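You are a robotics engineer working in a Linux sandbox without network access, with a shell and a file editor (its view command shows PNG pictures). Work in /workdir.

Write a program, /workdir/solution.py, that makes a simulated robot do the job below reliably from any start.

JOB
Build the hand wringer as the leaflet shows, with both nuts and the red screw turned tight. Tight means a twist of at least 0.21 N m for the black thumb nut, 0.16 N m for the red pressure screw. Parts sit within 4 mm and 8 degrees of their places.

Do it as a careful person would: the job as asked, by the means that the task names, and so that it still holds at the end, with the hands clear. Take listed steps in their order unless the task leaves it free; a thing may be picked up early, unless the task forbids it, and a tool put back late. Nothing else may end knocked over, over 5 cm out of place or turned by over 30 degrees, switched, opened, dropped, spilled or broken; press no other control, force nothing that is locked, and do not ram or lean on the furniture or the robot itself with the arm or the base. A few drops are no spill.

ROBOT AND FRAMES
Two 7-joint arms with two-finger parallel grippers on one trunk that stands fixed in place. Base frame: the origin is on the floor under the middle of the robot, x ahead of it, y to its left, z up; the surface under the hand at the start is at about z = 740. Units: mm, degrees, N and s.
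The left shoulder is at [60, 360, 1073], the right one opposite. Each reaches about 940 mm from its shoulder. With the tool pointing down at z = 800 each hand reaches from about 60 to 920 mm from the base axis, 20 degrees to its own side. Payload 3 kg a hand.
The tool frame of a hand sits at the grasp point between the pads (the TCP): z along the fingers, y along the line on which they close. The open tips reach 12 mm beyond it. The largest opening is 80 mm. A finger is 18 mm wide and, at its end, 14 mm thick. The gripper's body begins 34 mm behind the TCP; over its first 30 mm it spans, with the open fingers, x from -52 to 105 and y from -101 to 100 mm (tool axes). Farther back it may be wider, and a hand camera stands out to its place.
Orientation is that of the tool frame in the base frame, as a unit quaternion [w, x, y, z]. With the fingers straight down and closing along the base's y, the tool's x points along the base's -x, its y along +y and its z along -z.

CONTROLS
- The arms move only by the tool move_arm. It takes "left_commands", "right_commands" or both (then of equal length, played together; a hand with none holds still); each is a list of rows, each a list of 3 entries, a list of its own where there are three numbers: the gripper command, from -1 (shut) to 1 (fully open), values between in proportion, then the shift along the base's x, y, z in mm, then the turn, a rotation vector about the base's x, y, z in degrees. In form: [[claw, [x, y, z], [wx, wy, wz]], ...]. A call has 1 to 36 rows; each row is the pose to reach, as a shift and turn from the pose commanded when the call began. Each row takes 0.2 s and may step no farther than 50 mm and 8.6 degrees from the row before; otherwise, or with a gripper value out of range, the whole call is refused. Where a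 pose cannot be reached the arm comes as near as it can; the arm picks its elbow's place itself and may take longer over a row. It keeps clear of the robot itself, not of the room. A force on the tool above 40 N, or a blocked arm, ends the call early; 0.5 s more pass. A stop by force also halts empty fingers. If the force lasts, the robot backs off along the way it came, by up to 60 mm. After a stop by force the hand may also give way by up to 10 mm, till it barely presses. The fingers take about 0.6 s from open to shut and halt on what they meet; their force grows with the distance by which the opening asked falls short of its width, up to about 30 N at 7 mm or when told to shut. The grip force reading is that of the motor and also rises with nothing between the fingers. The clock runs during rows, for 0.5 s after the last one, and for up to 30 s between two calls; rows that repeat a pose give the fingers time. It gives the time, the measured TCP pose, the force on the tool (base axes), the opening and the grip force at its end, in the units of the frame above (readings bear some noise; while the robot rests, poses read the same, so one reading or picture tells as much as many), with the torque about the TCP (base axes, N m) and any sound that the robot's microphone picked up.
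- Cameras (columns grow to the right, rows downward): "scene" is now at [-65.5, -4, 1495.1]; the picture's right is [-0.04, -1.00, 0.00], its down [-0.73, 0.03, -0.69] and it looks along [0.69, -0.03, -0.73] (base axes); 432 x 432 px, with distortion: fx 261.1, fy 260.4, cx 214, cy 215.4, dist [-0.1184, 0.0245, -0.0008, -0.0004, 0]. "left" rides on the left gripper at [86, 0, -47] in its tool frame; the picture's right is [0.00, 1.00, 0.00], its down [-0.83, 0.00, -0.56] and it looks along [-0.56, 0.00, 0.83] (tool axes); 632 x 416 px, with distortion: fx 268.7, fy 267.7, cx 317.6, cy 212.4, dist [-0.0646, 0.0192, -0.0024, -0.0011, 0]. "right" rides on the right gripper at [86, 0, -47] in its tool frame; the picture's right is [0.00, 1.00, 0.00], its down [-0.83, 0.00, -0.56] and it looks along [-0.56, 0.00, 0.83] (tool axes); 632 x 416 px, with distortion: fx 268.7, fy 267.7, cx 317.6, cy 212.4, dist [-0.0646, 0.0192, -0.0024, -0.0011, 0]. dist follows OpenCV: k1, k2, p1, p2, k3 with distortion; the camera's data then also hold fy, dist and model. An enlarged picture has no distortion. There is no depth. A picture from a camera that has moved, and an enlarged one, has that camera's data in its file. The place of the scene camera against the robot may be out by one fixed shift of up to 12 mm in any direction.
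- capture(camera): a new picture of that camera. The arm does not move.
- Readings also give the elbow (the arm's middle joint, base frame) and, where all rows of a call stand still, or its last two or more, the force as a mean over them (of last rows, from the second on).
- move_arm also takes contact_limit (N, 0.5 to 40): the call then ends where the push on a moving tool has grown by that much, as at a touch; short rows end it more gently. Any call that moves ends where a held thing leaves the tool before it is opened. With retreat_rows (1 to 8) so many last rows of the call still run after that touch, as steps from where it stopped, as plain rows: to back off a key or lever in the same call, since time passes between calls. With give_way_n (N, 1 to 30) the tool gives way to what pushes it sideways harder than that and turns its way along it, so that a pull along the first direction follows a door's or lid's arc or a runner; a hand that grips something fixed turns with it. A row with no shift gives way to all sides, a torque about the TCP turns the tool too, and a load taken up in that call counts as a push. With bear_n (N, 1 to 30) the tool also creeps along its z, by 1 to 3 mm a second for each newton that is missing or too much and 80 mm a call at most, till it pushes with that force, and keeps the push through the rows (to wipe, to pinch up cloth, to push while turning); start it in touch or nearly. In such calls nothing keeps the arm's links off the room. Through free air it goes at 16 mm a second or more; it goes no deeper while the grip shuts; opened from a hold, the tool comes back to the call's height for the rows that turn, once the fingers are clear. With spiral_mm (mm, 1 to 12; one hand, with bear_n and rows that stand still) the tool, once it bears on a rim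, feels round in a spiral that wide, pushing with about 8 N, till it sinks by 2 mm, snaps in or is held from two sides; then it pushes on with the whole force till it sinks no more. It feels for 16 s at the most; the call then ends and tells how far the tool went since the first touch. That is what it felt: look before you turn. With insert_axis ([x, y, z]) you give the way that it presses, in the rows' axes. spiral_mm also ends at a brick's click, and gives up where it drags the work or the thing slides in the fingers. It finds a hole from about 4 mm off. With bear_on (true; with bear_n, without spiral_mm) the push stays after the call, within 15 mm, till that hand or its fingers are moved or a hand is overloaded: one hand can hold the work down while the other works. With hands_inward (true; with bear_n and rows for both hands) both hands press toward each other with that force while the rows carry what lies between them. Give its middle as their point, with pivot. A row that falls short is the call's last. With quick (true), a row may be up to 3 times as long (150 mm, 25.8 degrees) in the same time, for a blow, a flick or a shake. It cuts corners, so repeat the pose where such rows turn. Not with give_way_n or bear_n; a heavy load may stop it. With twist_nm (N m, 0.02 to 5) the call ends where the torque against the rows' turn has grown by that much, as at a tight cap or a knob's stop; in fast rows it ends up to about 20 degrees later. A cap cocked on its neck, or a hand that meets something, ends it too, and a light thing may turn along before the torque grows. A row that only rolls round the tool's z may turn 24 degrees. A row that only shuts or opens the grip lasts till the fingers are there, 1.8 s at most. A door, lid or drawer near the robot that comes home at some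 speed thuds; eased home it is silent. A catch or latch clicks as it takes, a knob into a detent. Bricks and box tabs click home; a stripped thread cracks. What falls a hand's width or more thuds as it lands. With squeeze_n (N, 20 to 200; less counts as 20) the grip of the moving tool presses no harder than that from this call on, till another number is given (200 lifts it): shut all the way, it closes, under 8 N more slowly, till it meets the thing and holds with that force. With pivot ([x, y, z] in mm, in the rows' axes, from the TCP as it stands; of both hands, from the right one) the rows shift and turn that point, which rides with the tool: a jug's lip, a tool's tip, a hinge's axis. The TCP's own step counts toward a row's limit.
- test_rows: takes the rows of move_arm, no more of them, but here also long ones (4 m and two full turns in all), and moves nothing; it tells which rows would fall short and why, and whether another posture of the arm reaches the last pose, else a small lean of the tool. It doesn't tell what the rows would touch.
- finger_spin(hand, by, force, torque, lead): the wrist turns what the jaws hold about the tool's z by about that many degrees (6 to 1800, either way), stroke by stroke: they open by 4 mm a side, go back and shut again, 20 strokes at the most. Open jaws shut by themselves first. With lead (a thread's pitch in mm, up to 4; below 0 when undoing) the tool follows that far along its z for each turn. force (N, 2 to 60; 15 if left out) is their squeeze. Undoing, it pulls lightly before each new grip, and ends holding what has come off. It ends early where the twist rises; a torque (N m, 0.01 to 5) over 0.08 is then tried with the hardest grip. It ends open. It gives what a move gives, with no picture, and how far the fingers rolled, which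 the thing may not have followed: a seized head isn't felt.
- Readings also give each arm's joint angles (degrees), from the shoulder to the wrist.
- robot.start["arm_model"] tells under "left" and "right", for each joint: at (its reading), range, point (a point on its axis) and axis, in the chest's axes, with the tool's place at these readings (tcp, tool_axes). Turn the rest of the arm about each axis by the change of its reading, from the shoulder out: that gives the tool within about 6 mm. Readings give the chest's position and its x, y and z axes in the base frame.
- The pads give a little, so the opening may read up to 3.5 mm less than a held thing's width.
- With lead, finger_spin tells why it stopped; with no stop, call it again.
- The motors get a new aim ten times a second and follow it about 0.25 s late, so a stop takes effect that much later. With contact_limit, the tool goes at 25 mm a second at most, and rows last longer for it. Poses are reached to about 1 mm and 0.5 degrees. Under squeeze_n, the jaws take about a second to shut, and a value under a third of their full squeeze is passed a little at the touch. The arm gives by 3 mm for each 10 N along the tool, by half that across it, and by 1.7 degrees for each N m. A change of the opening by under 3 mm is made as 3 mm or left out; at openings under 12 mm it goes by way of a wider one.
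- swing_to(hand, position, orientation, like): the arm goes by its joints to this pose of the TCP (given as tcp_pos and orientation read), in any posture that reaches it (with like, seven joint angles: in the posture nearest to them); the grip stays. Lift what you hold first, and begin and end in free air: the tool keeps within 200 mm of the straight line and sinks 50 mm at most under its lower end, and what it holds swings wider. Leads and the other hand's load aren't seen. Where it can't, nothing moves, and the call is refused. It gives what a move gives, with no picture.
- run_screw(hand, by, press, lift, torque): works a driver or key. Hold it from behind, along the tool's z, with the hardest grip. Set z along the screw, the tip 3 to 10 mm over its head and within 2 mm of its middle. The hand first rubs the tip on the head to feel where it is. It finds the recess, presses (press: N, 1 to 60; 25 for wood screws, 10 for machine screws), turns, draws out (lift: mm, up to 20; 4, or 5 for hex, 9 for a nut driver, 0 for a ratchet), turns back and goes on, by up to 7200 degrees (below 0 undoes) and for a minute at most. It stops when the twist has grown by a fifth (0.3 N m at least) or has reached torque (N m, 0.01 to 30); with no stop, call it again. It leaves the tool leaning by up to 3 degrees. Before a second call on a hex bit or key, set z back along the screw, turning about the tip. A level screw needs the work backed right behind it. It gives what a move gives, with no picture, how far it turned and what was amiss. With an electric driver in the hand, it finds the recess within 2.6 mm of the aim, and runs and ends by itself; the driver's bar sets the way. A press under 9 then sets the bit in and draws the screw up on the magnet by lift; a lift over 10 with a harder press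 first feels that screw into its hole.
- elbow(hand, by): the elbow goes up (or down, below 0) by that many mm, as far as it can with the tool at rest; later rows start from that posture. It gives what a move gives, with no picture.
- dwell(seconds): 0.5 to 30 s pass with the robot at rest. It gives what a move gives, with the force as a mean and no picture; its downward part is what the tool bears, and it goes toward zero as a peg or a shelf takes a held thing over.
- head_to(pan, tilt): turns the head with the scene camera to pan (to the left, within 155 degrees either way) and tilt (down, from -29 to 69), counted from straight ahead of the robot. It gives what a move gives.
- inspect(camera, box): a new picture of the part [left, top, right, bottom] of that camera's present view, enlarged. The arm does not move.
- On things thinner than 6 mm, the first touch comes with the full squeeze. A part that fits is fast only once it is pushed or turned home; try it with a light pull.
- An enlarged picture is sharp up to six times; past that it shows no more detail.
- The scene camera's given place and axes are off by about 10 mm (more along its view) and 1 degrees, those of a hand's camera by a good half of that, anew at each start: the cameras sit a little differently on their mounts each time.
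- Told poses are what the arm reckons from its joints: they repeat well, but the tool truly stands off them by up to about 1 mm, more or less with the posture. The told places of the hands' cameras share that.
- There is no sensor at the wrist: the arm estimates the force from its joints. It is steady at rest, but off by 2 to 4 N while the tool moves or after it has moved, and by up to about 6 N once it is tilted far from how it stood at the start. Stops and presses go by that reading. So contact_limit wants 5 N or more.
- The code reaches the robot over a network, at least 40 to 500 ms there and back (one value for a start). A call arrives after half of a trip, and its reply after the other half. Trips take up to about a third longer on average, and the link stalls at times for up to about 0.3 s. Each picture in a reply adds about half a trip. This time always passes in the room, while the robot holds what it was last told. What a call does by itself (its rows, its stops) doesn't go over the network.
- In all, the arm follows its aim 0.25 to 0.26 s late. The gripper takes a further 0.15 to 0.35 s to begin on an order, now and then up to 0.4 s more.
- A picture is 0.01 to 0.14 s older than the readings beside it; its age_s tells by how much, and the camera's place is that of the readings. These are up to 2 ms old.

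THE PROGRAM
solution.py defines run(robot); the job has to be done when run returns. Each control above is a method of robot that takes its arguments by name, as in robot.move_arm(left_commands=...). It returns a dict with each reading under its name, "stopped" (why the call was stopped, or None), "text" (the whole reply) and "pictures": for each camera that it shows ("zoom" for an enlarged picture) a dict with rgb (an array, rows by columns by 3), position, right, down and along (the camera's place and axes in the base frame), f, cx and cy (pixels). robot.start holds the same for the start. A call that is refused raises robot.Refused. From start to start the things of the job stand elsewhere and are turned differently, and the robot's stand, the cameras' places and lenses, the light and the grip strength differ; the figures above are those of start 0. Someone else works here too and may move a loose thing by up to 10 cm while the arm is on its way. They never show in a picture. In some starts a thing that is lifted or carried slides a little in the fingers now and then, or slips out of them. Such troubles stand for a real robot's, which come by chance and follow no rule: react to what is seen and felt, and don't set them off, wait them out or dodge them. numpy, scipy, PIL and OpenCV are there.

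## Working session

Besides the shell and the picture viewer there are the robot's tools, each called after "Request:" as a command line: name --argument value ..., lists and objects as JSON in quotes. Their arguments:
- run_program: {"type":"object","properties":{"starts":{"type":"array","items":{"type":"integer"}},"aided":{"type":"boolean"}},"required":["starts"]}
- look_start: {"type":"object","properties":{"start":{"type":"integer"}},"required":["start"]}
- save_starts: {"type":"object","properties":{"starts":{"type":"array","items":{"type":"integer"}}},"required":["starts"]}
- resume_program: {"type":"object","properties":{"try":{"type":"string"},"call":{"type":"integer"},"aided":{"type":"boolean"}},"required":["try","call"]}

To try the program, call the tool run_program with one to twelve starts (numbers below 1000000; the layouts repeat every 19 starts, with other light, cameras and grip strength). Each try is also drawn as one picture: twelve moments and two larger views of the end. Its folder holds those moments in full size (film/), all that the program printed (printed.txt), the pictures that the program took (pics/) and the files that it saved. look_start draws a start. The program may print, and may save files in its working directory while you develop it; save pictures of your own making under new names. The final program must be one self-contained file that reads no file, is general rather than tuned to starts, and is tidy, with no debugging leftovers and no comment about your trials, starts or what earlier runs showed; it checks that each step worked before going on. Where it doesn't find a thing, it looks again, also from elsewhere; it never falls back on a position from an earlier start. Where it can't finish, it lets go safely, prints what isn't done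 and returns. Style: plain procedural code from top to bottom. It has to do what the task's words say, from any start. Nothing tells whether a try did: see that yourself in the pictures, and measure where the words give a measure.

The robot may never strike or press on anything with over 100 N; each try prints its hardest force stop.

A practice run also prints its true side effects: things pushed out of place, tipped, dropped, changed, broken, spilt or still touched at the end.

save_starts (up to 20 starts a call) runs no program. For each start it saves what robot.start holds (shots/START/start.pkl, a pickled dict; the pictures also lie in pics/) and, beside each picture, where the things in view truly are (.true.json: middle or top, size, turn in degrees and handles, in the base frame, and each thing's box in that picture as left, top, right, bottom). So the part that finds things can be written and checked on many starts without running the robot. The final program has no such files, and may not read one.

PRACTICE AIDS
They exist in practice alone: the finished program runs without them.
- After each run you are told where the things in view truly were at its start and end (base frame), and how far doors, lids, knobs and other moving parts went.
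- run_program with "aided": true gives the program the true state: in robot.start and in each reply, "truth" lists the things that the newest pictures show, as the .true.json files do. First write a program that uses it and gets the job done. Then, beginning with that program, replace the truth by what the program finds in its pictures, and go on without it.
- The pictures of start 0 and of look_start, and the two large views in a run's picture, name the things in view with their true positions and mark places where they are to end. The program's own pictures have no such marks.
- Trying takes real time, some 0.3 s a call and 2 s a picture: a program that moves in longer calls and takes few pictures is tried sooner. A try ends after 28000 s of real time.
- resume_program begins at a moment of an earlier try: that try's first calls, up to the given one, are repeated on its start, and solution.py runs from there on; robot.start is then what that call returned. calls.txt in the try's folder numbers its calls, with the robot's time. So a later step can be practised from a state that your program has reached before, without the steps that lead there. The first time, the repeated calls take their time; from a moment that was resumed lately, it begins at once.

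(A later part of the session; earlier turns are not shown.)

```bash
cd /workdir; ls; ls dev; cat dev/sum.sh; cat dev/L; wc -l src/*.py
```

```text
dev
mont.py
pics
runs
shots
solution.py
src
start0
L
ba.py
base0.py
base1.py
c1.py
calls.py
data
e1.py
e2.py
e3.py
e4.py
e5.py
e6.py
e7.py
e8.py
hook.py
hook2.py
k1.py
lay.py
lib.py
m1.py
m2.py
m3.py
m4.py
m5.py
m6.py
m7.py
m8.py
mk.py
p1.py
p2.py
replay.py
s1.py
s2.py
sets.py
snap.py
sub.py
sum.sh
t1.py
t2.py
t3.py
t4.py
t5.py
t6.py
#!/bin/bash
# condensed log: only the noteworthy lines
for d in "$@"; do echo "== $d"; sed 's/  */ /g; s/\[ /[/g; s/stopped in row \([0-9]*\) ([a-z]* hand): the/r\1/; s/force on the tool changed by.*/touch/' /workdir/runs/$d/log.txt | grep -E "False|FAILED|None|stock|put down|swing|move_arm|Error|Trace" | tail -n +2 | cut -c1-${W:-125}; done
#!/bin/bash
sed 's/  */ /g; s/\[ /[/g; s/stopped in row \([0-9]*\) ([a-z]* hand): the/r\1/; s/force on the tool changed by.*/touch/; s/tool in part/in/' /workdir/runs/$1/log.txt | awk -v a=${2:-0} -v b=${3:-99999} '$1>=a && $1<=b' | grep -v elbow | cut -c1-${W:-140}
  150 src/a_geometry.py
  114 src/b_models.py
  171 src/c_vision.py
  102 src/d_search.py
  265 src/e_motion.py
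   90 src/f_parts.py
  145 src/g_survey.py
   87 src/h_locate.py
   81 src/i_plan.py
  241 src/j_handle.py
 1446 total
```

```bash
cd /workdir; cat src/j_handle.py
```

```text
# ---------------------------------------------------------------- handling a part

HOVER = 55
NUDGES = [(0, 0), (0, 0), (0.8, 0), (-0.8, 0), (0, 0.8), (0, -0.8), (0, 0)]


def above(tool):
    """The pose from which the tool comes down with the fingers passing on both sides of a part."""
    return shift(*HOVER * unit(Z - tool[:3, 1] * tool[2, 1])) @ tool


def let_go(job, arm, opening):
    arm.held = None
    set_fingers(job, arm, opening)
    slide(job, arm, above(arm.tool), 9)
    arm.opening = 80


def grasp(job, part, move):
    """Checks from just above that the part is still there, comes down and closes; tells whether it is held."""
    arm, grip = move.arm, move.grip
    part.pose = part.pose @ move.same
    arm.opening = grip.opening
    if travel(job, arm, above(part.pose @ grip.start), HOVER):
        picture = photograph(job, arm.camera, corners(part), 12)
        trial = Record(shape=part.shape, pose=part.pose)
        fit([picture], [trial], known(job, part), [freedom([trial], (3, 3, 0.02, 0.01, 0.01, 2), shift(*middle(part)))], NEAR)
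        if support([picture], trial, known(job, part)) > SURE - 0.1 and norm(middle(trial) - middle(part)) < 5:
            part.pose = trial.pose
            tool = part.pose @ grip.start
            if feel(job, arm, tool, via=[above(tool)]) or norm(arm.tool[:3, 3] - tool[:3, 3]) < 3:
                set_fingers(job, arm, 0)
                if abs(arm.gap - grip.width) < 4:
                    arm.held, arm.hold, arm.width, arm.seen = part, inverse(grip.pose), arm.gap, None
                    return True
            arm.balked.append(tool)
            let_go(job, arm, grip.opening)
    arm.opening = 80
    return False


def measure(job, arm, host):
    """Finds how the held part sits against its host, with the hand's and the head's camera; tells whether it could.
    How it sits in the fingers is worked out at first sight, and again when it no longer looks the same."""
    part, pose = arm.held, arm.held.pose
    others = known(job, part)
    region = np.vstack([corners(part), corners(part) - 14 * Z])
    near, far = pictures = [photograph(job, arm.camera, region, 12), photograph(job, job.scene, region, 25)]
    part.pose = pose if arm.seen is None else near.pose @ arm.seen

    def cameras():
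        return [freedom([near, part], (0.8, 0.1), arm.tool), freedom([far], (1.5, 0.1))]

    def in_hand(share):
        return [freedom([part], np.multiply((4, 0.3, 4, 0.2, 5, 0.2), share), arm.tool),
                freedom([part], np.multiply(part.spread, share / 12))]

    fit(pictures, [host] + [part] * (arm.seen is not None), [part] + others, cameras(), (5, 3, 2, 1.5))
    start = part.pose
    results = [(0 if arm.seen is None else support(pictures, part, others) + 0.2, start)]
    for pivot in (0, 12, -12, 25, -25, 45, -45):
        part.pose = turn_about(arm.tool[:3, 3], pivot * arm.tool[:3, 1]) @ start
        fit(pictures, [part], others, in_hand(1), (9, 6, 4, 2.5, 1.5))
        results.append((support(pictures, part, others) + 0.1 * (pivot == 0), part.pose))
        if best_of(results)[0] > 0.6:
            break
    part.pose = best_of(results)[1]
    if part.pose is not start:
        fit(pictures, [part, host], [part] + others, in_hand(0.5) + cameras(), (3, 2, 1.5, 1, 1))
    if max(support(pictures, part, others), support([near], part, others)) < SURE - 0.15:
        part.pose = pose
        return False
    arm.hold, arm.seen = inverse(arm.tool) @ part.pose, inverse(near.pose) @ part.pose
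    return True


def line_up(job, arm, goal, host):
    """Brings the held part to a goal in free air, by sight; tells whether it is still held and seen."""
    part = arm.held
    ends = np.outer((1, -1), Y) * part.shape.high[1]
    for _ in range(3):
        if not (holding(arm) and measure(job, arm, host)):
            return False
        target = nearest(part, goal)
        if np.abs((apply(target, ends) - apply(part.pose, ends)) * (1, 1, 0.25)).max() < 0.4:
            break
        feel(job, arm, target @ inverse(arm.hold))
    return True


def insert(job, arm, seat, host):
    """Takes the held part down to its seat, stage by stage; tells whether it got there."""
    part = arm.held
    heights = part.stages + [part.drop - 1]
    if not (travel(job, arm, shift(z=heights[0] + 30) @ seat @ inverse(arm.hold)) and holding(arm) and measure(job, arm, host)):
        return False
    last = shift(z=part.drop + 2.5) @ nearest(part, seat) @ inverse(arm.hold)
    if not np.isfinite(stance_cost(terrain(job, part), arm, last[None])[0]):
        return False
    feel(job, arm, shift(z=heights[0]) @ nearest(part, seat) @ inverse(arm.hold), 5)
    stage, nudges = 0, list(NUDGES)
    while nudges and line_up(job, arm, shift(*nudges[0], heights[stage]) @ seat, host):
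        feel(job, arm, shift(*nudges[0], heights[stage + 1]) @ nearest(part, seat) @ inverse(arm.hold))
        through = misfit(part, shift(z=heights[stage + 1]) @ seat)[0] < 4
        if through and stage + 2 < len(heights):
            stage += 1
            continue
        if through and holding(arm) and measure(job, arm, host):
            ends = np.outer((1, -1), Y) * part.shape.high[1]
            if (apply(part.pose, ends) - apply(nearest(part, seat), ends))[:, 2].max() < part.drop + 3:
                return True
        nudges.pop(0)
        slide(job, arm, shift(z=heights[stage] + nearest(part, seat)[2, 3] - part.pose[2, 3]) @ arm.tool, 5)
    return False


def put_down(job, arm):
    """Sets the held part on a free patch of the board, as upright as the grip allows, and lets go."""
    part = arm.held
    goals, costs = resting_places(job, part)
    for height in (45, -1):
        tools = goals @ inverse(arm.hold)
        totals = costs + stance_cost(terrain(job, part), arm, tools, np.full(len(tools), arm.gap + 8))
        if height < 0:
            totals = totals.clip(0, 40) + norm(tools - arm.tool, axis=(1, 2)) / 10 + norm(turn_vector(tools @ inverse(arm.tool)), axis=1) / 8
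        tool = shift(z=height) @ tools[totals.argmin()]
        if height < 0:
            feel(job, arm, tool, via=between(arm, arm.tool, shift(z=25) @ tool, 5))
        elif travel(job, arm, tool) and holding(arm):
            measure(job, arm, job.board)
        elif holding(arm):
            raise Unfinished(f'there is no room to put the {part.name} down')
        else:
            break
    lost = not holding(arm)
    let_go(job, arm, arm.width + 14)
    if lost:
        part.pose = None


def tighten(job, arm, goal):
    """Spins the held part down its thread and lets go; tells whether the twist rose to its torque."""
    part, arm.held = arm.held, None
    lowest, rolled, stopped = (goal @ inverse(arm.hold))[2, 3], 0, None
    while stopped is None and rolled < 360 * (part.drop + 9) / part.pitch:
        if arm.tool[2, 3] < lowest + part.pitch:
            set_fingers(job, arm, arm.width + 12)
            slide(job, arm, shift(z=lowest + 2 * part.pitch - arm.tool[2, 3]) @ arm.tool, 3)
        reply = order(job, 'finger_spin', hand=arm.name, by=720, lead=part.pitch, torque=part.torque)
        rolled, stopped = rolled + max(reply['fingers rolled'], 360), reply['stopped']
    let_go(job, arm, arm.width + 16)
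    part.pose = nearest(part, goal)
    return stopped is not None and 'torque asked' in stopped


def coaxial(job, arm):
    """Whether the held part can be spun just as it is held."""
    off_axis = norm(inverse(arm.hold)[:2, 3])
    return (angle(arm.tool[:3, 2], -Z) < 3 and off_axis < 1.5
            and np.isfinite(spin_cost(terrain(job, arm.held), arm, arm.tool[None])[0]))


def install(job, part, seat):
    """Works on one part until it is seen in its seat and, if it has a thread, has been felt tight."""
    host = next((other for other in job.parts if other.name == part.host), job.frame)
    tight, awkward = not part.pitch, 11
    for _ in range(12):
        locate(job, part)
        goal = host.pose @ (seat if host is job.frame else inverse(host.seat) @ seat)
        off, turned = misfit(part, goal)
        if off < 3.3 and turned < 6.5 and tight:
            part.seat = seat
            return
        off_thread, tilt = misfit(part, shift(z=part.drop / 2) @ goal)
        if part.pitch and off_thread < part.drop / 2 + 4 and tilt < 15:
            part.pose = turn_about(middle(part), swing(part.pose[:3, 2], Z)) @ part.pose
            move = plan_spin(job, part)
            tight = move is not None and grasp(job, part, move) and tighten(job, move.arm, goal)
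            continue
        move = direct = plan_seating(job, part, goal)
        if direct is None or direct.cost > awkward:
            move = plan_regrip(job, part) or direct
        if move is None:
            raise Unfinished(f'the {part.name} cannot be gripped where it lies')
        arm = move.arm
        if not grasp(job, part, move):
            continue
        lifted = slide(job, arm, above(arm.tool), 5, contact_limit=18)
        if lifted and move is direct and insert(job, arm, shift(z=-part.drop) @ move.goal, host):
            if part.pitch and coaxial(job, arm):
                tight = tighten(job, arm, goal)
            else:
                let_go(job, arm, arm.width + part.release)
                part.pose = part.pose if part.pitch else goal
        elif not holding(arm):
            let_go(job, arm, arm.width)
            part.pose = None
        elif lifted:
            put_down(job, arm)
            awkward += 4
        else:
            let_go(job, arm, move.grip.opening)
    raise Unfinished(f'the {part.name} would not go into its place')


def hang_crank(job):
    """Brings the crank back to hanging straight down if the work has turned it."""
    roller = next(part for part in job.parts if part.name == 'crank roller')
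    for _ in range(2 if roller.seat is not None else 0):
        goal = job.frame.pose @ roller.seat
        picture = photograph(job, job.scene, apply(roller.pose, roller.shape.solids[-1].corners), 60)
        roller.pose = best_of(refine([picture], roller, known(job, roller), goal @ turn(roll * Y), (12, 8, 5, 3, 2),
                                     (0.3, 1.5, 0.1, 0.01, 10, 0.01)) for roll in (0, 16, -16))[1]
        if angle(roller.pose[:3, 2], Z) < 4.5 or not look_closely(job, roller) or angle(roller.pose[:3, 2], Z) < 3:
            return
        handle = Record(**{**vars(roller), 'grips': CRANK_GRIPS})
        move = plan(job, handle, goal[None], lambda *_: np.zeros(1), False)
        if move is not None and grasp(job, roller, move):
            upright = turn_about(roller.pose[:3, 3], swing(roller.pose[:3, 2], Z))
            feel(job, move.arm, upright @ move.arm.tool, 2)
            let_go(job, move.arm, move.grip.opening)


def run(robot):
    job = set_up(robot)
    try:
        get_to_know(job)
        for sort in job.kit:
            for seat in sort.seats:
                spare = [part for part in job.parts if part.name == sort.name and part.seat is None]
                install(job, min(spare, key=lambda part: np.inf if part.pose is None else -part.pose[2, 2]), seat)
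                hang_crank(job)
    except (Unfinished, robot.Refused) as trouble:
        print('Stopped:', trouble)
    for arm in job.arms if job.frame.pose is not None else ():
        with suppress(Unfinished, robot.Refused):
            if arm.held is not None:
                put_down(job, arm)
            travel(job, arm, arm.park)
    missing = [part.name for part in job.parts if part.grips and part.seat is None]
    print('Not done: ' + ', '.join(missing) if missing else 'The wringer is built.')
```

```bash
cd /workdir; tail -n 45 runs/020_start1/log.txt | sed 's/  */ /g; s/\[ /[/g' | cut -c1-200
```

```text
1837.8 #947 plan thumb nut None 0.6
1837.8 #947 plan thumb nut left 26.4 w 27.5 41.5 pick [27.3 127. 227.2 4.1 54.9 -7.8] put [68.2 279. 20.8 3.4 -12.7 29.8] 1.3
1849.1 #950 elbow left [34.0, 39.0, -19.1, 72.2, 18.9, 125.5, 7.0] 
1855.6 #953 grasp True 27.1 [21.9 128. 230.8 -13.4 -179.5 -0. ] 0.89
1856.8 #954 move_arm left [541.8, 127.9, 976.5] F [-3.3, -0.6, 6.6] o 27.1 stopped in row 3 (left hand): the force on the tool changed by as much as was asked; the commanded pose now lies on the row's
1869.1 #961 look thumb nut True [22.7 127.7 230.4 -8.4 -179.8 -0. ] 0.65 3.0
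1869.1 #961 plan thumb nut None 0.8
1869.1 #961 plan thumb nut left 26.2 w 27.5 41.5 pick [26.5 126.2 226.7 9.8 54.4 -18.7] put [68.2 279. 20.8 3.4 -12.7 29.8] 1.6
1880.6 #964 elbow left [41.9, 41.9, -26.4, 69.3, 13.7, 127.6, -5.1] 
1887.1 #967 move_arm left [541.3, 127.0, 975.1] F [-2.5, -4.7, 7.6] o 26.9 
1887.1 #967 grasp True 26.9 [22.1 128.7 230.4 -31.7 -177.2 -0. ] 0.89
1888.4 #968 move_arm left [541.0, 127.2, 976.8] F [-3.4, -3.0, 7.7] o 26.7 stopped in row 3 (left hand): the force on the tool changed by as much as was asked; the commanded pose now lies on the row's
1900.9 #975 look thumb nut True [23.3 127.6 230.8 -37.2 -176.1 -0. ] 0.67 2.8
1900.9 #975 plan thumb nut None 1.0
1900.9 #975 plan thumb nut left 26.4 w 27.5 41.5 pick [27.3 126.9 227.1 4.3 54.9 -8.2] put [68.2 279. 20.8 3.4 -12.7 29.8] 1.8
1913.8 #978 elbow left [33.3, 39.0, -18.2, 71.9, 18.5, 125.5, 7.2] 
1919.9 #981 grasp True 27.1 [21.5 127.9 230.8 -14. -179.4 -0. ] 0.88
1921.1 #982 move_arm left [540.8, 127.9, 976.3] F [-3.3, 0.2, 5.8] o 27.1 stopped in row 3 (left hand): the force on the tool changed by as much as was asked; the commanded pose now lies on the row's 
1933.4 #989 look thumb nut True [22.7 127.7 230.4 -8.2 -179.8 -0. ] 0.65 3.2
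1933.4 #989 plan thumb nut None 0.8
1933.4 #989 plan thumb nut left 26.2 w 27.5 41.5 pick [26.5 126.3 226.7 9.7 54.4 -18.6] put [68.2 279. 20.8 3.4 -12.7 29.8] 1.5
1945.1 #992 elbow left [37.7, 40.7, -20.1, 69.5, 11.3, 126.9, -2.7] 
1951.6 #995 grasp True 26.9 [22. 128.2 230.4 -31.5 -177.2 -0. ] 0.85
1952.9 #996 move_arm left [541.6, 126.7, 977.1] F [-4.2, -2.1, 6.2] o 26.7 stopped in row 3 (left hand): the force on the tool changed by as much as was asked; the commanded pose now lies on the row's
1965.5 #1003 look thumb nut True [23.2 127.5 230.8 -36.7 -176.2 -0. ] 0.66 3.3
1965.5 #1003 plan thumb nut None 0.9
1965.5 #1003 plan thumb nut left 26.4 w 27.5 41.5 pick [27.2 126.9 227.2 4.1 54.9 -7.9] put [68.2 279. 20.8 3.4 -12.7 29.8] 1.8
1978.1 #1006 elbow left [39.3, 40.4, -27.1, 71.8, 21.9, 126.6, 3.9] 
1984.6 #1009 grasp True 27.1 [21.8 127.8 230.8 -13.6 -179.5 -0. ] 0.87
1985.9 #1010 move_arm left [541.0, 127.8, 977.4] F [-3.7, 1.2, 9.0] o 27.1 stopped in row 3 (left hand): the force on the tool changed by as much as was asked; the commanded pose now lies on the row's
1998.6 #1017 look thumb nut True [22.7 127.7 230.3 -7.5 -179.8 -0. ] 0.66 3.1
1998.6 #1017 plan thumb nut None 0.8
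1998.6 #1017 plan thumb nut left 26.2 w 27.5 41.5 pick [26.5 126.3 226.7 9.5 54.4 -18.2] put [68.2 279. 20.8 3.4 -12.7 29.8] 1.5
2010.5 #1020 elbow left [36.7, 40.4, -18.8, 69.8, 11.1, 126.8, -2.0] 
2017.0 #1023 grasp True 26.9 [21.7 127.7 230.3 -30.9 -177.3 -0. ] 0.87
2018.3 #1024 move_arm left [541.2, 127.0, 978.6] F [-3.7, 0.2, 13.7] o 26.7 stopped in row 3 (left hand): the force on the tool changed by as much as was asked; the commanded pose now lies on the row'
2031.0 #1031 look thumb nut True [23.2 127.6 230.7 -36.2 -176.3 -0. ] 0.65 3.1
2031.0 #1031 plan thumb nut None 0.9
2031.0 #1031 plan thumb nut left 26.4 w 27.5 41.5 pick [27.3 127. 227.1 3.9 54.9 -7.6] put [68.2 279. 20.8 3.4 -12.7 29.8] 1.7
2043.7 #1034 elbow left [38.7, 40.3, -26.4, 71.8, 22.1, 126.6, 4.7] 
2050.4 #1037 grasp True 27.1 [21.5 128.2 230.7 -12.9 -179.5 -0. ] 0.89
2051.7 #1038 move_arm left [540.1, 127.9, 978.2] F [-3.9, -0.3, 9.1] o 27.1 stopped in row 3 (left hand): the force on the tool changed by as much as was asked; the commanded pose now lies on the row'
2060.7 #1042 elbow left [-1.4, -36.4, -15.7, 147.6, -10.2, 68.0, -70.2] 
2063.0 #1044 elbow right [-10.1, -35.3, -8.2, 147.6, -5.2, 67.5, -75.1] 
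2063.0 #1044 end cpu 395.360446424
```

```bash
cd /workdir; cat src/e_motion.py
```

```text
# ---------------------------------------------------------------- reach and clearance

DOWN = turn(180 * Y)
MARGINS = (1.5, 3, 6, 11, 18)
TOUCH = 7


class Unfinished(Exception):
    """The job cannot go on."""


def forearm_poses(arm, wrist, forearm, hinge):
    poses = np.tile(np.eye(4), (len(wrist), 1, 1))
    poses[:, :3] = np.stack([-forearm, -arm.side * hinge, arm.side * np.cross(forearm, hinge), wrist], axis=2)
    return poses


def posture(arm, tools):
    """For a stack of tool poses, with the elbow up: the forearm's poses and the strain, infinite if out of reach."""
    along = tools[:, :3, 2]
    flange = tools[:, :3, 3] - 207 * along
    forearm = unit(flange - arm.shoulder)
    for _ in range(6):
        ahead = forearm + 0.18 * unit(flange - arm.shoulder)
        ahead = unit(ahead - along * dot(ahead, along)[:, None])
        wrist = flange - 88 * ahead
        span, line = norm(wrist - arm.shoulder, axis=1), unit(wrist - arm.shoulder)
        bend = np.arccos(np.clip((span ** 2 + 392.8 ** 2 - 326.6 ** 2) / (2 * 392.8 * span), -1, 1)) + np.radians(12.1)
        forearm = np.cos(bend)[:, None] * line - np.sin(bend)[:, None] * unit(Z - line * line[:, 2:])
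    hinge = np.cross(ahead, along)
    roll = np.degrees(np.arctan2(-arm.side * dot(tools[:, :3, 0], hinge), -dot(tools[:, :3, 0], ahead)))
    roll = (roll + 225) % 360 - 225
    lean = angle(hinge, np.cross(Z, line))
    strain = (span - 660).clip(0) / 30 + np.abs(roll + 45) / 400 + lean / 60 + (lean - 60).clip(0) / 5
    able = (span > 250) & (span < 704) & (roll > -200) & (roll < 108) & (lean < 100) & (dot(forearm, ahead) > 0.1)
    return forearm_poses(arm, wrist, forearm, hinge), np.where(able, strain, np.inf)


def forearm_now(arm):
    """The forearm's pose as the readings show it."""
    link = arm.tool @ turn(arm.side * arm.joints[6] * Z)
    wrist, hinge = apply(link, (88, 0, -207)), link[:3, 1]
    forearm = apply(turn(12.1 * unit(np.cross(arm.elbow - arm.shoulder, wrist - arm.elbow))), wrist - arm.elbow)
    return forearm_poses(arm, wrist[None], unit(forearm - hinge * dot(forearm, hinge))[None], hinge[None])[0]


def hand_bodies(tool, opening):
    fingers = [Record(shape=FINGER, pose=tool @ turn(a * Z) @ shift(y=opening / 2)) for a in (0, 180)]
    return fingers + [Record(shape=PALM, pose=tool)]


def known(job, *without):
    return [body for body in job.bodies if body.pose is not None and not any(body is other for other in without)]


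def terrain(job, *without):
    """Height maps of the table with all things on it, 1 mm to a cell, widened by each of the margins."""
    origin = job.board.pose[:2, 3] - (550, 800)
    heights = np.full((1600, 1100), job.board.pose[2, 3] - BOARD_HEIGHT, np.float32)
    for body in known(job, *without):
        pose = shift(*-origin) @ body.pose
        for piece in body.shape.solids:
            points, planes = apply(pose, piece.corners), piece.planes @ inverse(pose)
            cells = points[:, :2].round().clip(0, (1099, 1599)).astype(np.int32)
            low, size = cells.min(0), np.ptp(cells, axis=0) + 1
            footprint = cv2.fillConvexPoly(np.zeros(size[::-1], np.uint8), cv2.convexHull(cells - low), 1)
            cells, roof = np.argwhere(footprint.T) + low, planes[planes[:, 2] > 0.05]
            tops = (-(cells @ roof[:, :2].T + roof[:, 3]) / roof[:, 2]).min(1).clip(None, points[:, 2].max())
            heights[cells[:, 1], cells[:, 0]] = np.maximum(heights[cells[:, 1], cells[:, 0]], tops)
    discs = [cv2.getStructuringElement(cv2.MORPH_ELLIPSE, (2 * int(margin) + 1,) * 2) for margin in MARGINS]
    return Record(origin=origin, maps=np.dstack([cv2.dilate(heights, disc) for disc in discs]))


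def headroom(land, poses, points):
    """For each pose and each margin: how far the lowest of the points stays above the height map."""
    world = np.float32(poses[:, :3, :3]) @ np.float32(points.T) + np.float32(poses[:, :3, 3:])
    column = (world[:, 0] - land.origin[0] + 0.5).astype(int).clip(0, land.maps.shape[1] - 1)
    row = (world[:, 1] - land.origin[1] + 0.5).astype(int).clip(0, land.maps.shape[0] - 1)
    return (world[:, 2, :, None] - land.maps[row, column]).min(1)


def stance_cost(land, arm, tools, openings=None):
    """How awkward each tool pose is for the arm; infinite if out of reach or in collision. Without openings
    the fingers are left out."""
    forearms, cost = posture(arm, tools)
    tilt = angle(tools[:, :3, 2], -Z)
    cost = np.where(tilt < 72, cost + tilt / 25, np.inf)
    for pose in arm.balked:
        cost += 5 * np.exp(-norm((tools - pose) / (0.6, 0.6, 0.6, 150), axis=(1, 2)) ** 2)
    able = np.flatnonzero(np.isfinite(cost))
    for some in np.array_split(able, len(able) // 300 + 1):
        clear = headroom(land, tools[some], PALM_SKIN)[:, 1:] > MARGINS[1:]
        clear &= headroom(land, forearms[some], FOREARM_SKIN)[:, -1:] > 8
        for side in (0, 180) if openings is not None else ():
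            fingers = tools[some] @ turn(side * Z)
            fingers[:, :3, 3] += fingers[:, :3, 1] * openings[some, None] / 2
            clear &= headroom(land, fingers, FINGER_SKIN)[:, :-1] > 1
        cost[some] += np.array([np.inf, 4, 1.5, 0.4, 0])[clear.sum(1)]
    return cost


def between(arm, start, goal, step):
    """Tool poses from start to goal, turning the way round that the wrist allows."""
    ends = []
    for pose in (start, goal):
        lean = swing(-Z, pose[:3, 2])
        yaw = arm.side * turn_vector(turn(-lean) @ pose @ DOWN)[2]
        ends.append(np.r_[pose[:3, 3], lean, arm.side * ((yaw + 245) % 360 - 245)])
    change = ends[1] - ends[0]
    count = int(max(norm(change[:3]) / step, (norm(change[3:6]) + abs(change[6])) / 8)) + 1
    stops = [ends[0] + change * k / count for k in range(1, count + 1)]
    return [shift(*stop[:3]) @ turn(stop[3:6]) @ turn(stop[6] * Z) @ DOWN for stop in stops]


def route(land, arm, goal):
    """Tool poses up, across and down towards the goal, as far as they are clear in any posture of the arm;
    None if there is no way."""
    fingers = [apply(turn(a * Z) @ shift(y=y), FINGER.corners) for a in (0, 180) for y in (10, 40)]
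    points, step, clearance = np.vstack([PALM_SKIN, SWEEP_SKIN, *fingers]), 45, 14
    if arm.held is not None:
        points, step, clearance = np.vstack([points, apply(arm.hold, skin(arm.held.shape, 12))]), 30, 28
    low = shift(z=max(0, 14 - headroom(land, goal[None], points)[0, -1])) @ goal
    for height in np.arange(max(min(arm.tool[2, 3], low[2, 3]), land.maps[0, 0, 0] + 105), 1200, 12):
        a, b = (shift(z=max(0, height - pose[2, 3])) @ pose for pose in (arm.tool, low))
        if headroom(land, np.array([a] + between(arm, a, b, 18)), points)[:, -1].min() > clearance:
            legs = [between(arm, c, d, step) + [d] for c, d in ((arm.tool, a), (a, b), (b, low)) if not np.allclose(c, d)]
            return sum(legs, []) + [low]
    return None


# ---------------------------------------------------------------- moving

def read(job, reply):
    for arm in job.arms:
        if arm.name + '_tcp_pos' in reply:
            arm.tool = shift(*reply[arm.name + '_tcp_pos'])
            arm.tool[:3, :3] = Rotation.from_quat(np.roll(reply[arm.name + '_orientation'], -1)).as_matrix()
            arm.gap = reply[arm.name + '_opening']
            arm.joints, arm.elbow = np.array(reply[arm.name + '_joint angles']), np.array(reply[arm.name + '_elbow'])
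            if arm.held is not None:
                arm.held.pose = arm.tool @ arm.hold


def order(job, control, **arguments):
    reply = getattr(job.robot, control)(**arguments)
    read(job, reply)
    return reply


def drive(job, arm, poses, **options):
    """Takes the tool through the poses; tells whether it got through without a stop."""
    for first in range(0, len(poses), 20):
        some = poses[first:first + 20]
        rows = [[float(arm.opening) / 40 - 1, (pose[:3, 3] - arm.tool[:3, 3]).tolist(),
                 turn_vector(pose @ inverse(arm.tool)).tolist()] for pose in some]
        reply = order(job, 'move_arm', **{arm.name + '_commands': rows}, **options)
        short = inverse(some[-1]) @ arm.tool
        if reply['stopped'] or norm(short[:3, 3]) > 8 or norm(turn_vector(short)) > 4:
            return False
    return True


def slide(job, arm, goal, step, **options):
    return drive(job, arm, between(arm, arm.tool, goal, step), **options)


def feel(job, arm, goal, step=3, via=()):
    """Moves slowly and stops at a touch; tells whether it got there."""
    poses = [arm.tool, *via]
    return drive(job, arm, poses[1:] + between(arm, poses[-1], goal, step), contact_limit=TOUCH)


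def set_fingers(job, arm, opening):
    arm.opening = min(opening, 80)
    drive(job, arm, [arm.tool], squeeze_n=150)


def holding(arm):
    return arm.gap > arm.width - 7


def has_room(land, arm, goal):
    """Whether the forearm, as it stands now, stays clear when the tool goes down to the goal."""
    pose = shift(*goal[:3, 3] - arm.tool[:3, 3]) @ forearm_now(arm)
    return headroom(land, pose[None], FOREARM_SKIN)[0, 2] > 2


def unwind(job, arm):
    """Lifts the hand over everything and swings the arm back into its usual posture."""
    slide(job, arm, shift(z=max(0, 1170 - arm.tool[2, 3])) @ arm.tool, 25)
    if arm.tool[2, 3] > 1030:
        with suppress(job.robot.Refused):
            order(job, 'swing_to', hand=arm.name, position=(arm.park[:3, 3] + 80 * Z).tolist(), like=arm.usual_joints,
                  orientation=np.roll(Rotation.from_matrix(arm.park[:3, :3]).as_quat(), 1).tolist())


def travel(job, arm, goal, further=0):
    """Takes the tool over everything to a goal in free air, with the other arm out of the way; tells whether
    it got there with room to go down so much further."""
    other = job.arms[arm is job.arms[0]]
    if goal is not arm.park and norm(other.tool[:3, 3] - other.park[:3, 3]) > 100:
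        travel(job, other, other.park)
    land = terrain(job, arm.held)
    for again in (False, True):
        if again or abs(arm.joints[2]) > 75 or abs(arm.joints[4]) > 110:
            unwind(job, arm)
        poses = route(land, arm, goal)
        if poses is None or not drive(job, arm, poses):
            if arm.held is not None and not holding(arm):
                return False
            continue
        if abs(dot(arm.elbow - arm.shoulder, unit(np.cross(forearm_now(arm)[:3, 3] - arm.shoulder, Z)))) > 20:
            with suppress(job.robot.Refused):
                order(job, 'elbow', hand=arm.name, by=200)
        if has_room(land, arm, shift(z=-further) @ goal):
            if norm(goal[:3, 3] - arm.tool[:3, 3]) < 3 or feel(job, arm, goal, 10):
                return True
            break
    arm.balked.append(goal)
    return False


# ---------------------------------------------------------------- taking pictures

def photograph(job, camera, points, border=15):
    """An enlarged picture of the points with a border (mm) round them."""
    lens = camera.lens
    carrier = np.eye(4) if camera.arm is None else camera.arm.tool
    local = apply(inverse(carrier @ camera.place @ camera.mount), points)
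    flat = (local[:, :2] / local[:, 2:].clip(40)).clip(-1.4, 1.4)
    square = dot(flat, flat)[:, None]
    pixels = flat * (1 + lens['dist'][0] * square + lens['dist'][1] * square ** 2) * lens['f'] + (lens['cx'], lens['cy'])
    size = np.array(lens['rgb'].shape[1::-1])
    border = border * lens['f'] / local[:, 2:].clip(40)
    low, high = (pixels - border).min(0).clip(0, size), (pixels + border).max(0).clip(0, size)
    half = size * max(((high - low) / size).max(), 1 / 6) / 2
    centre = ((low + high) / 2).clip(half, size - half)
    window = np.r_[centre - half, centre + half].round().astype(int).tolist()
    data = order(job, 'inspect', camera=camera.name, box=window)['pictures']['zoom']
    robot = [body for arm in job.arms for body in hand_bodies(arm.tool, arm.gap) + [Record(shape=FOREARM, pose=forearm_now(arm))]]
    return make_picture(data, camera.mount, camera.gain, robot)


def viewpoint(arm, target, distance, heading, slant):
    """The tool pose that points the hand camera at a target, along a heading and so far off the vertical."""
    place = arm.camera.place
    pose = turn(heading * Z) @ turn((angle(place[:3, 2], Z) - slant) * Y) @ DOWN
    return shift(*(target - apply(pose @ place, distance * Z))) @ pose


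def balance_white(job, camera, pictures):
    """Sets the camera's gains so that the board shows its known blue."""
    spots = apply(job.frame.pose, list(product(range(-110, 111, 8), range(-430, 431, 8), [0])))
    spots = [(picture, project(picture, spots)) for picture in pictures]
    hues = np.vstack([hue(sample(picture.rgb, at[None])[0][in_picture(picture, at)]) for picture, at in spots])
    wanted = found = 0.9 * HUES[BLUE, :2]
    for width in (0.12, 0.1, 0.06, 0.04, 0.03):
        found = np.average(hues, axis=0, weights=np.exp(-dot(hues - found, hues - found) / width ** 2) + 1e-12)
    gain = np.float32(np.insert(np.exp((wanted - found) / 0.9), 1, 1))
    camera.gain = camera.gain * gain
    for picture in pictures:
        for level in picture.levels:
            level *= gain
```

```bash
cd /workdir; cat src/f_parts.py src/h_locate.py src/i_plan.py
```

```text
# ---------------------------------------------------------------- how each part lies, is held and goes in

UPRIGHT, HALF_TURN = np.eye(4), turn(180 * Z)
ALL_ROUND = [turn(a * Z) for a in range(0, 360, 15)]


def grips(bases, width, tilts, depths, cost=0.0, rakes=()):
    """Ways to hold a part. Each base is a tool pose in the part's frame, which is then tilted about the line
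    on which the fingers close and drawn back by a depth; the first depth is the best. Where room is short, the
    hand may come down off the middle by one of the rakes, and one finger draws the part in."""
    starts = [(7, 0), (4, 0)] + [(5, rake * side) for rake in rakes for side in (1, -1)]
    return [Record(pose=base @ turn(tilt * Y) @ shift(z=-depth), start=base @ turn(tilt * Y) @ shift(0, rake, -depth),
                   width=width, opening=min(80, width + 2 * (play + abs(rake))),
                   cost=cost + abs(depth - depths[0]) / 3 + norm(base[:2, 3]) / 15 + (play < 7) + abs(rake) / 8)
            for base, tilt, depth, (play, rake) in product(bases, tilts, depths, starts)]


def across(height, places=(0, 15, -15, 30, -30), rolls=(0,), yaws=(90,)):
    """Bases for holding a long part from above, the fingers closing across it."""
    return [shift(0, y, height) @ turn(roll * Y) @ turn(yaw * Z) @ DOWN for y, roll, yaw in product(places, rolls, yaws)]


CRANK_GRIPS = grips(across(-55, (-195, -203), range(-30, 31, 10), (90, -90)), 17.6, range(-45, 46, 15), (5,))


def kind(name, form, seats, stages, holds, **details):
    """seats: the places in the frame. stages: heights over the seat at which the part is lined up.
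    rests, leans: the ways up it can lie by itself and against something. alike: turns that leave it as it is.
    axis: what it is round about. spread: how far its pose may be off a guess. rolls: how else it may be put in.
    drop: how far above the seat it is let go. release: how much the fingers then open. host: the part that takes it.
    pitch, torque: its thread and how hard it is tightened."""
    usual = dict(rests=[UPRIGHT], leans=[], alike=[UPRIGHT, HALF_TURN], axis=None, spread=(6, 6, 3, 2, 0.15, 8),
                 rolls=[], drop=0, release=12, host=None, pitch=0, torque=0)
    return Record(name=name, shape=form, small=form.high[1] < 50, seats=seats, stages=stages, grips=holds, **{**usual, **details})


def kit():
    """The parts in the leaflet's order."""
    small = dict(rests=[UPRIGHT, turn(90 * Y)], alike=ALL_ROUND, axis=Z, spread=(6, 12))
    steep, slight = [*range(-50, 51, 10), -65, 65, -80, 80, -90, 90], (0, 12, -12)
    ends, rakes = (1, -1), (11, 21)
    return [
        kind('drip gutter', gutter_shape(), [shift(z=12)], [16], grips(across(24), 56, slight, (-4, 0))),
        kind('crank roller', roller_shape(True), [shift(z=78.3)], [135, 60],
             grips(across(0, (0, -15, -30), [0, 4, -4, 8, -8, *range(-108, 109, 12)], (90, -90)), 42, [0], (3,)),
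             rests=[turn(78 * Y), turn(-78 * Y)], alike=[UPRIGHT], axis=Y, spread=(6, 6, 3, 2, 12, 8),
             rolls=range(-80, 81, 20)),
        kind('apron board', apron_shape(), [shift(62 * end, 0, 85.5) for end in ends], [21],
             grips(across(9), 49.7, slight, (2.5, 5)), release=5),
        kind('plain roller', roller_shape(False), [shift(z=120.3)], [93, 18],
             grips(across(0, rolls=(0, 10, -10, 20, -20)), 42, slight, (3,)), axis=Y, spread=(6, 6, 3, 2, 0.01, 8)),
        kind('bearing block', block_shape(), [shift(0, -127 * end, 126.5) for end in ends], [104, 74],
             grips([shift(z=15) @ DOWN], 13.4, (0, 7.5, -7.5), (7,), 0, rakes)
             + grips([shift(z=12) @ DOWN], 13.4, range(-180, 180, 15), (5, 8), 2, rakes)
             + grips([shift(z=11) @ turn(90 * Z) @ DOWN], 41.6, range(-180, 180, 15), (5, 8), 2, rakes[:1]),
             rests=[UPRIGHT, turn(90 * X), turn(90 * Y)], leans=[turn(140 * X), turn(180 * X)], spread=(6, 12), drop=21),
        kind('red spring', spring_shape(), [shift(0, -127 * end, 146.5) for end in ends], [58],
             grips([shift(z=15) @ DOWN], 21.5, (0, 8, -8, 14, -14), (8,))
             + grips([shift(z=13) @ DOWN], 21.5, steep, (5, 8), 1, rakes),
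             **dict(small, alike=ALL_ROUND + [pose @ shift(z=24) @ turn(180 * Y) for pose in ALL_ROUND]), drop=5),
        kind('pressure beam', beam_shape(), [shift(z=169.5)], [60, 31], grips(across(13), 42, slight, (-2, 1))),
        kind('top bar', bar_shape(), [shift(z=196.5)], [32], grips(across(16), 59, slight, (-4, -1))),
        kind('thumb nut', nut_shape(), [shift(22.3 * end, 127 * end, 212.8) for end in ends], [15],
             grips([shift(z=9.5) @ DOWN], 27.5, steep, (5, 8), 0, rakes)
             + grips([shift(z=12.5) @ DOWN], 27.5, steep, (5, 8), 1.5, rakes)
             + grips([shift(z=6.5) @ DOWN], 27.5, (125, 140, 155, -125, -140, -155), (5, 8), 3),
             **small, leans=[turn(180 * Y)], drop=5, pitch=1, torque=0.32),
        kind('pressure screw', screw_shape(), [shift(z=184)], [40],
             grips([shift(z=55) @ DOWN], 39, range(-135, 136, 15), (3, 7), 0, rakes[:1])
             + grips([shift(z=49) @ DOWN], 39, (75, 90, 105, -75, -90, -105), (3, 7), 2, rakes[:1])
             + grips([shift(0, y, 55) @ turn(90 * Z) @ turn(90 * X) for y in (0, 6, -6, 11, -11)], 16, [0], (18,), 2, rakes),
             **dict(small, rests=[turn(72 * Y)]), leans=[turn(a * Y) for a in (0, 90, 135, 180)],
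             drop=8, host='top bar', pitch=2, torque=0.25)]


def nearest(part, goal):
    """The pose that is as good as the goal and closest to how the part is turned now."""
    goal = min((goal @ same for same in part.alike), key=lambda pose: norm(pose[:3, :3] - part.pose[:3, :3]))
    if part.axis is not None:
        goal = goal @ turn(part.axis * dot(part.axis, turn_vector(inverse(goal) @ part.pose)))
    return goal


def misfit(part, goal):
    """How far a part is from a goal, in mm and in degrees."""
    error = inverse(nearest(part, goal)) @ part.pose
    centre = part.shape.solids[0].corners.mean(0)
    return norm(apply(error, centre) - centre), norm(turn_vector(error))


# ---------------------------------------------------------------- finding a part again

def best_view(job, part, arms, pictures):
    """The arm and the tool pose that show a part best, from another side than the pictures do."""
    land, bodies, points, target = terrain(job), [part] + known(job, part), probes(part)[::3], middle(part)
    near = 170 + norm(part.shape.high - part.shape.low) / 3
    best = np.inf, None, None
    for arm in arms:
        tools = np.array([viewpoint(arm, target, distance, heading * arm.side, slant) for distance, heading, slant
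                          in product((near, near + 70), range(-180, 61, 20), (10, 28, 45, 60))])
        costs = stance_cost(land, arm, shift(z=-25) @ tools, np.full(len(tools), 80))
        for tool, cost in zip(tools[np.isfinite(costs)], costs[np.isfinite(costs)]):
            eye = apply(tool, arm.camera.place[:3, 3])
            hidden = (cast(eye, unit(points - eye), bodies + hand_bodies(tool, 80)).owner != 0).mean()
            effort = norm(tool[:3, 3] - arm.tool[:3, 3]) / 500 + norm(turn_vector(tool @ inverse(arm.tool))) / 250
            repeat = sum(max(0, 60 - angle(target - eye, picture.pose[:3, 2])) for picture in pictures)
            cost = cost / 2 + 8 * hidden + norm(target - eye) / 70 + effort + repeat / 8
            if cost < best[0]:
                best = cost, arm, tool
    return best[1:]


def wringer(job):
    return [job.frame] + [part for part in job.parts if part.seat is not None]


def follow_frame(job):
    """Checks whether a push has shifted the frame, and if so finds it again with all that is in it."""
    trial, sliding = Record(shape=job.frame.shape, pose=job.frame.pose), (8, 8, 0.01, 0.01, 0.01, 3)
    picture = photograph(job, job.scene, corners(job.frame), 40)
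    fit([picture], [trial], known(job, job.frame), [freedom([trial], sliding)], (12, 8, 5, 3, 2))
    if np.abs(corners(trial) - corners(job.frame)).max() > 2.5:
        pictures = survey_frame(job, job.arms[0])
        fit(pictures, wringer(job), known(job), [freedom(wringer(job), sliding, job.frame.pose)], (20, 12, 8, 5, 3, 2))


def look_closely(job, part):
    """Looks from two sides, if need be from three, at where a part should be; tells whether it is there."""
    pictures, arms, others = [], job.arms, known(job, part)
    for _ in range(3):
        arm, tool = best_view(job, part, arms, pictures)
        if arm is not None and travel(job, arm, tool):
            pictures.append(photograph(job, arm.camera, corners(part), 25))
            fit(pictures[-1:], wringer(job), known(job), [freedom(pictures[-1:], (0.7, 0.02))], (4, 2.5, 1.5))
            arms = [arm]
        if len(pictures) < 2:
            continue
        score, pose = refine(pictures, part, others, part.pose, NEAR)
        if score < 0.65:
            floor = max(corners(part)[:, 2].min(), job.board.pose[2, 3])
            score, pose = best_of([(score + 0.03, pose), search(pictures, part, others, middle(part), 30, floor)]
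                                  + [refine(pictures, part, others, shift(z=z) @ part.pose, NEAR) for z in range(8, part.drop + 9, 8)])
        if score > SURE + 0.1 * (len(pictures) < 3):
            level = turn_about(apply(pose, part.shape.middle), swing(pose[:3, 2], Z * pose[2, 2])) @ pose
            if abs(pose[2, 2]) > 0.96 and part.small:
                pose = best_of([(score - 0.15, pose), refine(pictures, part, others, level, NEAR[2:], (3, 3, 3, 0.01, 0.01, 5))])[1]
            part.pose = pose
            return True
    return False


def look_everywhere(job, part):
    """Goes over the table again, and then over the frame if the part is still missing."""
    pictures = [picture for arm in job.arms for picture in survey_board(job, arm)]
    for loose in job.parts:
        if loose.seat is None and loose.pose is not None:
            score, pose = refine(pictures, loose, known(job, loose), loose.pose, NEAR)
            loose.pose = pose if score > SURE else None
    take_stock(job, pictures)
    if part.pose is None:
        pictures = [picture for arm in job.arms for picture in survey_frame(job, arm)]
        centre = job.frame.pose[:3, 3]
        score, pose = best_of(search(pictures, part, known(job), centre, 160, centre[2] + z) for z in (11, 94, 135, 175, 205))
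        part.pose = pose if score > SURE else None


def locate(job, part):
    follow_frame(job)
    for _ in range(3):
        if part.pose is None:
            look_everywhere(job, part)
        if part.pose is not None and look_closely(job, part):
            return
        part.pose = None
    raise Unfinished(f'the {part.name} is nowhere to be seen')


# ---------------------------------------------------------------- choosing a grip

def plan(job, part, goals, goal_costs, fingers):
    """The cheapest way to take a part from where it lies to one of the goals, or None.
    fingers: whether their room at the goal has to be checked."""
    land, best = terrain(job, part), None
    picks = np.array([part.pose @ same @ grip.start for grip in part.grips for same in part.alike])
    openings = np.repeat([grip.opening for grip in part.grips], len(part.alike))
    for arm in job.arms:
        costs = stance_cost(land, arm, picks, openings).reshape(len(part.grips), -1)
        costs += max(0, -arm.side * part.pose[1, 3] - 60) / 100 + np.array([[grip.cost] for grip in part.grips])
        for k in np.argsort(costs.min(1)):
            if costs[k].min() >= (best.cost if best else np.inf):
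                break
            grip = part.grips[k]
            tools = goals @ grip.pose
            totals = costs[k].min() + goal_costs(land, arm, tools)
            totals += stance_cost(land, arm, tools, np.full(len(tools), grip.width + 14) if fingers else None)
            if totals.min() < (best.cost if best else np.inf):
                best = Record(cost=totals.min(), arm=arm, grip=grip, same=part.alike[costs[k].argmin()], goal=goals[totals.argmin()])
    return best


def spin_cost(land, arm, tools):
    """How awkward a stroke of half a turn is from each tool pose."""
    return np.max([stance_cost(land, arm, tools @ turn(a * Z)) for a in (0, 60, 120, 180)], axis=0)


def plan_seating(job, part, seat):
    goals = np.array([shift(z=part.drop) @ seat @ same for same in part.alike + [turn(a * Y) for a in part.rolls]])

    def goal_costs(land, arm, tools):
        costs = 2.0 * (np.arange(len(tools)) >= len(part.alike))
        if part.pitch:
            same_side = (tools[:, :3, 0] @ -X).clip(0)
            costs += 2 * same_side + 0.4 * spin_cost(land, arm, tools).clip(0, 5)
        return costs

    return plan(job, part, goals, goal_costs, False)


def resting_places(job, part):
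    """Poses in which a part can be put down on a free patch of the board, and their costs: upright is cheapest,
    then lying with its top away from the robot."""
    land, floor = terrain(job, part), job.frame.pose[2, 3]
    room = cv2.distanceTransform(np.uint8(land.maps[..., 0] < floor + 8), cv2.DIST_L2, 3)
    flat = cv2.distanceTransform(np.uint8(np.abs(land.maps[..., 0] - floor) < 3), cv2.DIST_L2, 3)
    spots = apply(job.frame.pose, list(product(range(-170, 81, 15), range(-400, 401, 20), [0])))
    columns, rows = (spots[:, :2] - land.origin).round().astype(int).T
    merits = room[rows, columns].clip(0, 130) + 4 * flat[rows, columns].clip(0, 45) - np.abs(spots[:, 1]) / 8
    goals, costs, body = [], [], skin(part.shape, 10)
    for side in (1, -1):
        spot = spots[np.argmax(merits - 1000 * (side * spots[:, 1] < 40))]
        for rest, axis, lean, spin in product(part.rests, (X, Y), (0, 12, -12, 22, -22), ALL_ROUND[::2]):
            if (lean == 0 and axis is Y) or (lean != 0 and not part.small):
                continue
            pose = spin @ turn(lean * axis) @ rest @ shift(*-part.shape.middle)
            goals.append(shift(*spot) @ pose)
            costs.append(angle(rest[:3, 2], Z) / 6 + abs(lean) / 8 + 2 * (1 - pose[0, 2]) + norm(spot - middle(part)) / 200)
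    goals = np.array(goals)
    sunk = headroom(land, goals, body)
    goals[:, 2, 3] -= sunk[:, 0]
    lowest = (goals[:, 2, :3] @ body.T).min(1) + goals[:, 2, 3]
    return goals, np.where(lowest + sunk[:, 0] - sunk[:, -1] < floor + 8, costs + (lowest - floor) / 2, np.inf)


def plan_regrip(job, part):
    goals, costs = resting_places(job, part)
    return plan(job, part, goals, lambda *_: costs, True)


def plan_spin(job, part):
    """How to take a threaded part from straight above."""
    land = terrain(job, part)
    grip = min(part.grips, key=lambda grip: grip.cost + angle(grip.pose[:3, 2], -Z) - 0.4 * grip.pose[2, 3])
    tools = part.pose @ np.array(part.alike) @ grip.pose
    costs = np.array([spin_cost(land, arm, tools) + norm(arm.tool[:3, 3] - part.pose[:3, 3]) / 500 for arm in job.arms])
    side, k = np.unravel_index(costs.argmin(), costs.shape)
    return Record(arm=job.arms[side], grip=grip, same=part.alike[k]) if np.isfinite(costs.min()) else None
```

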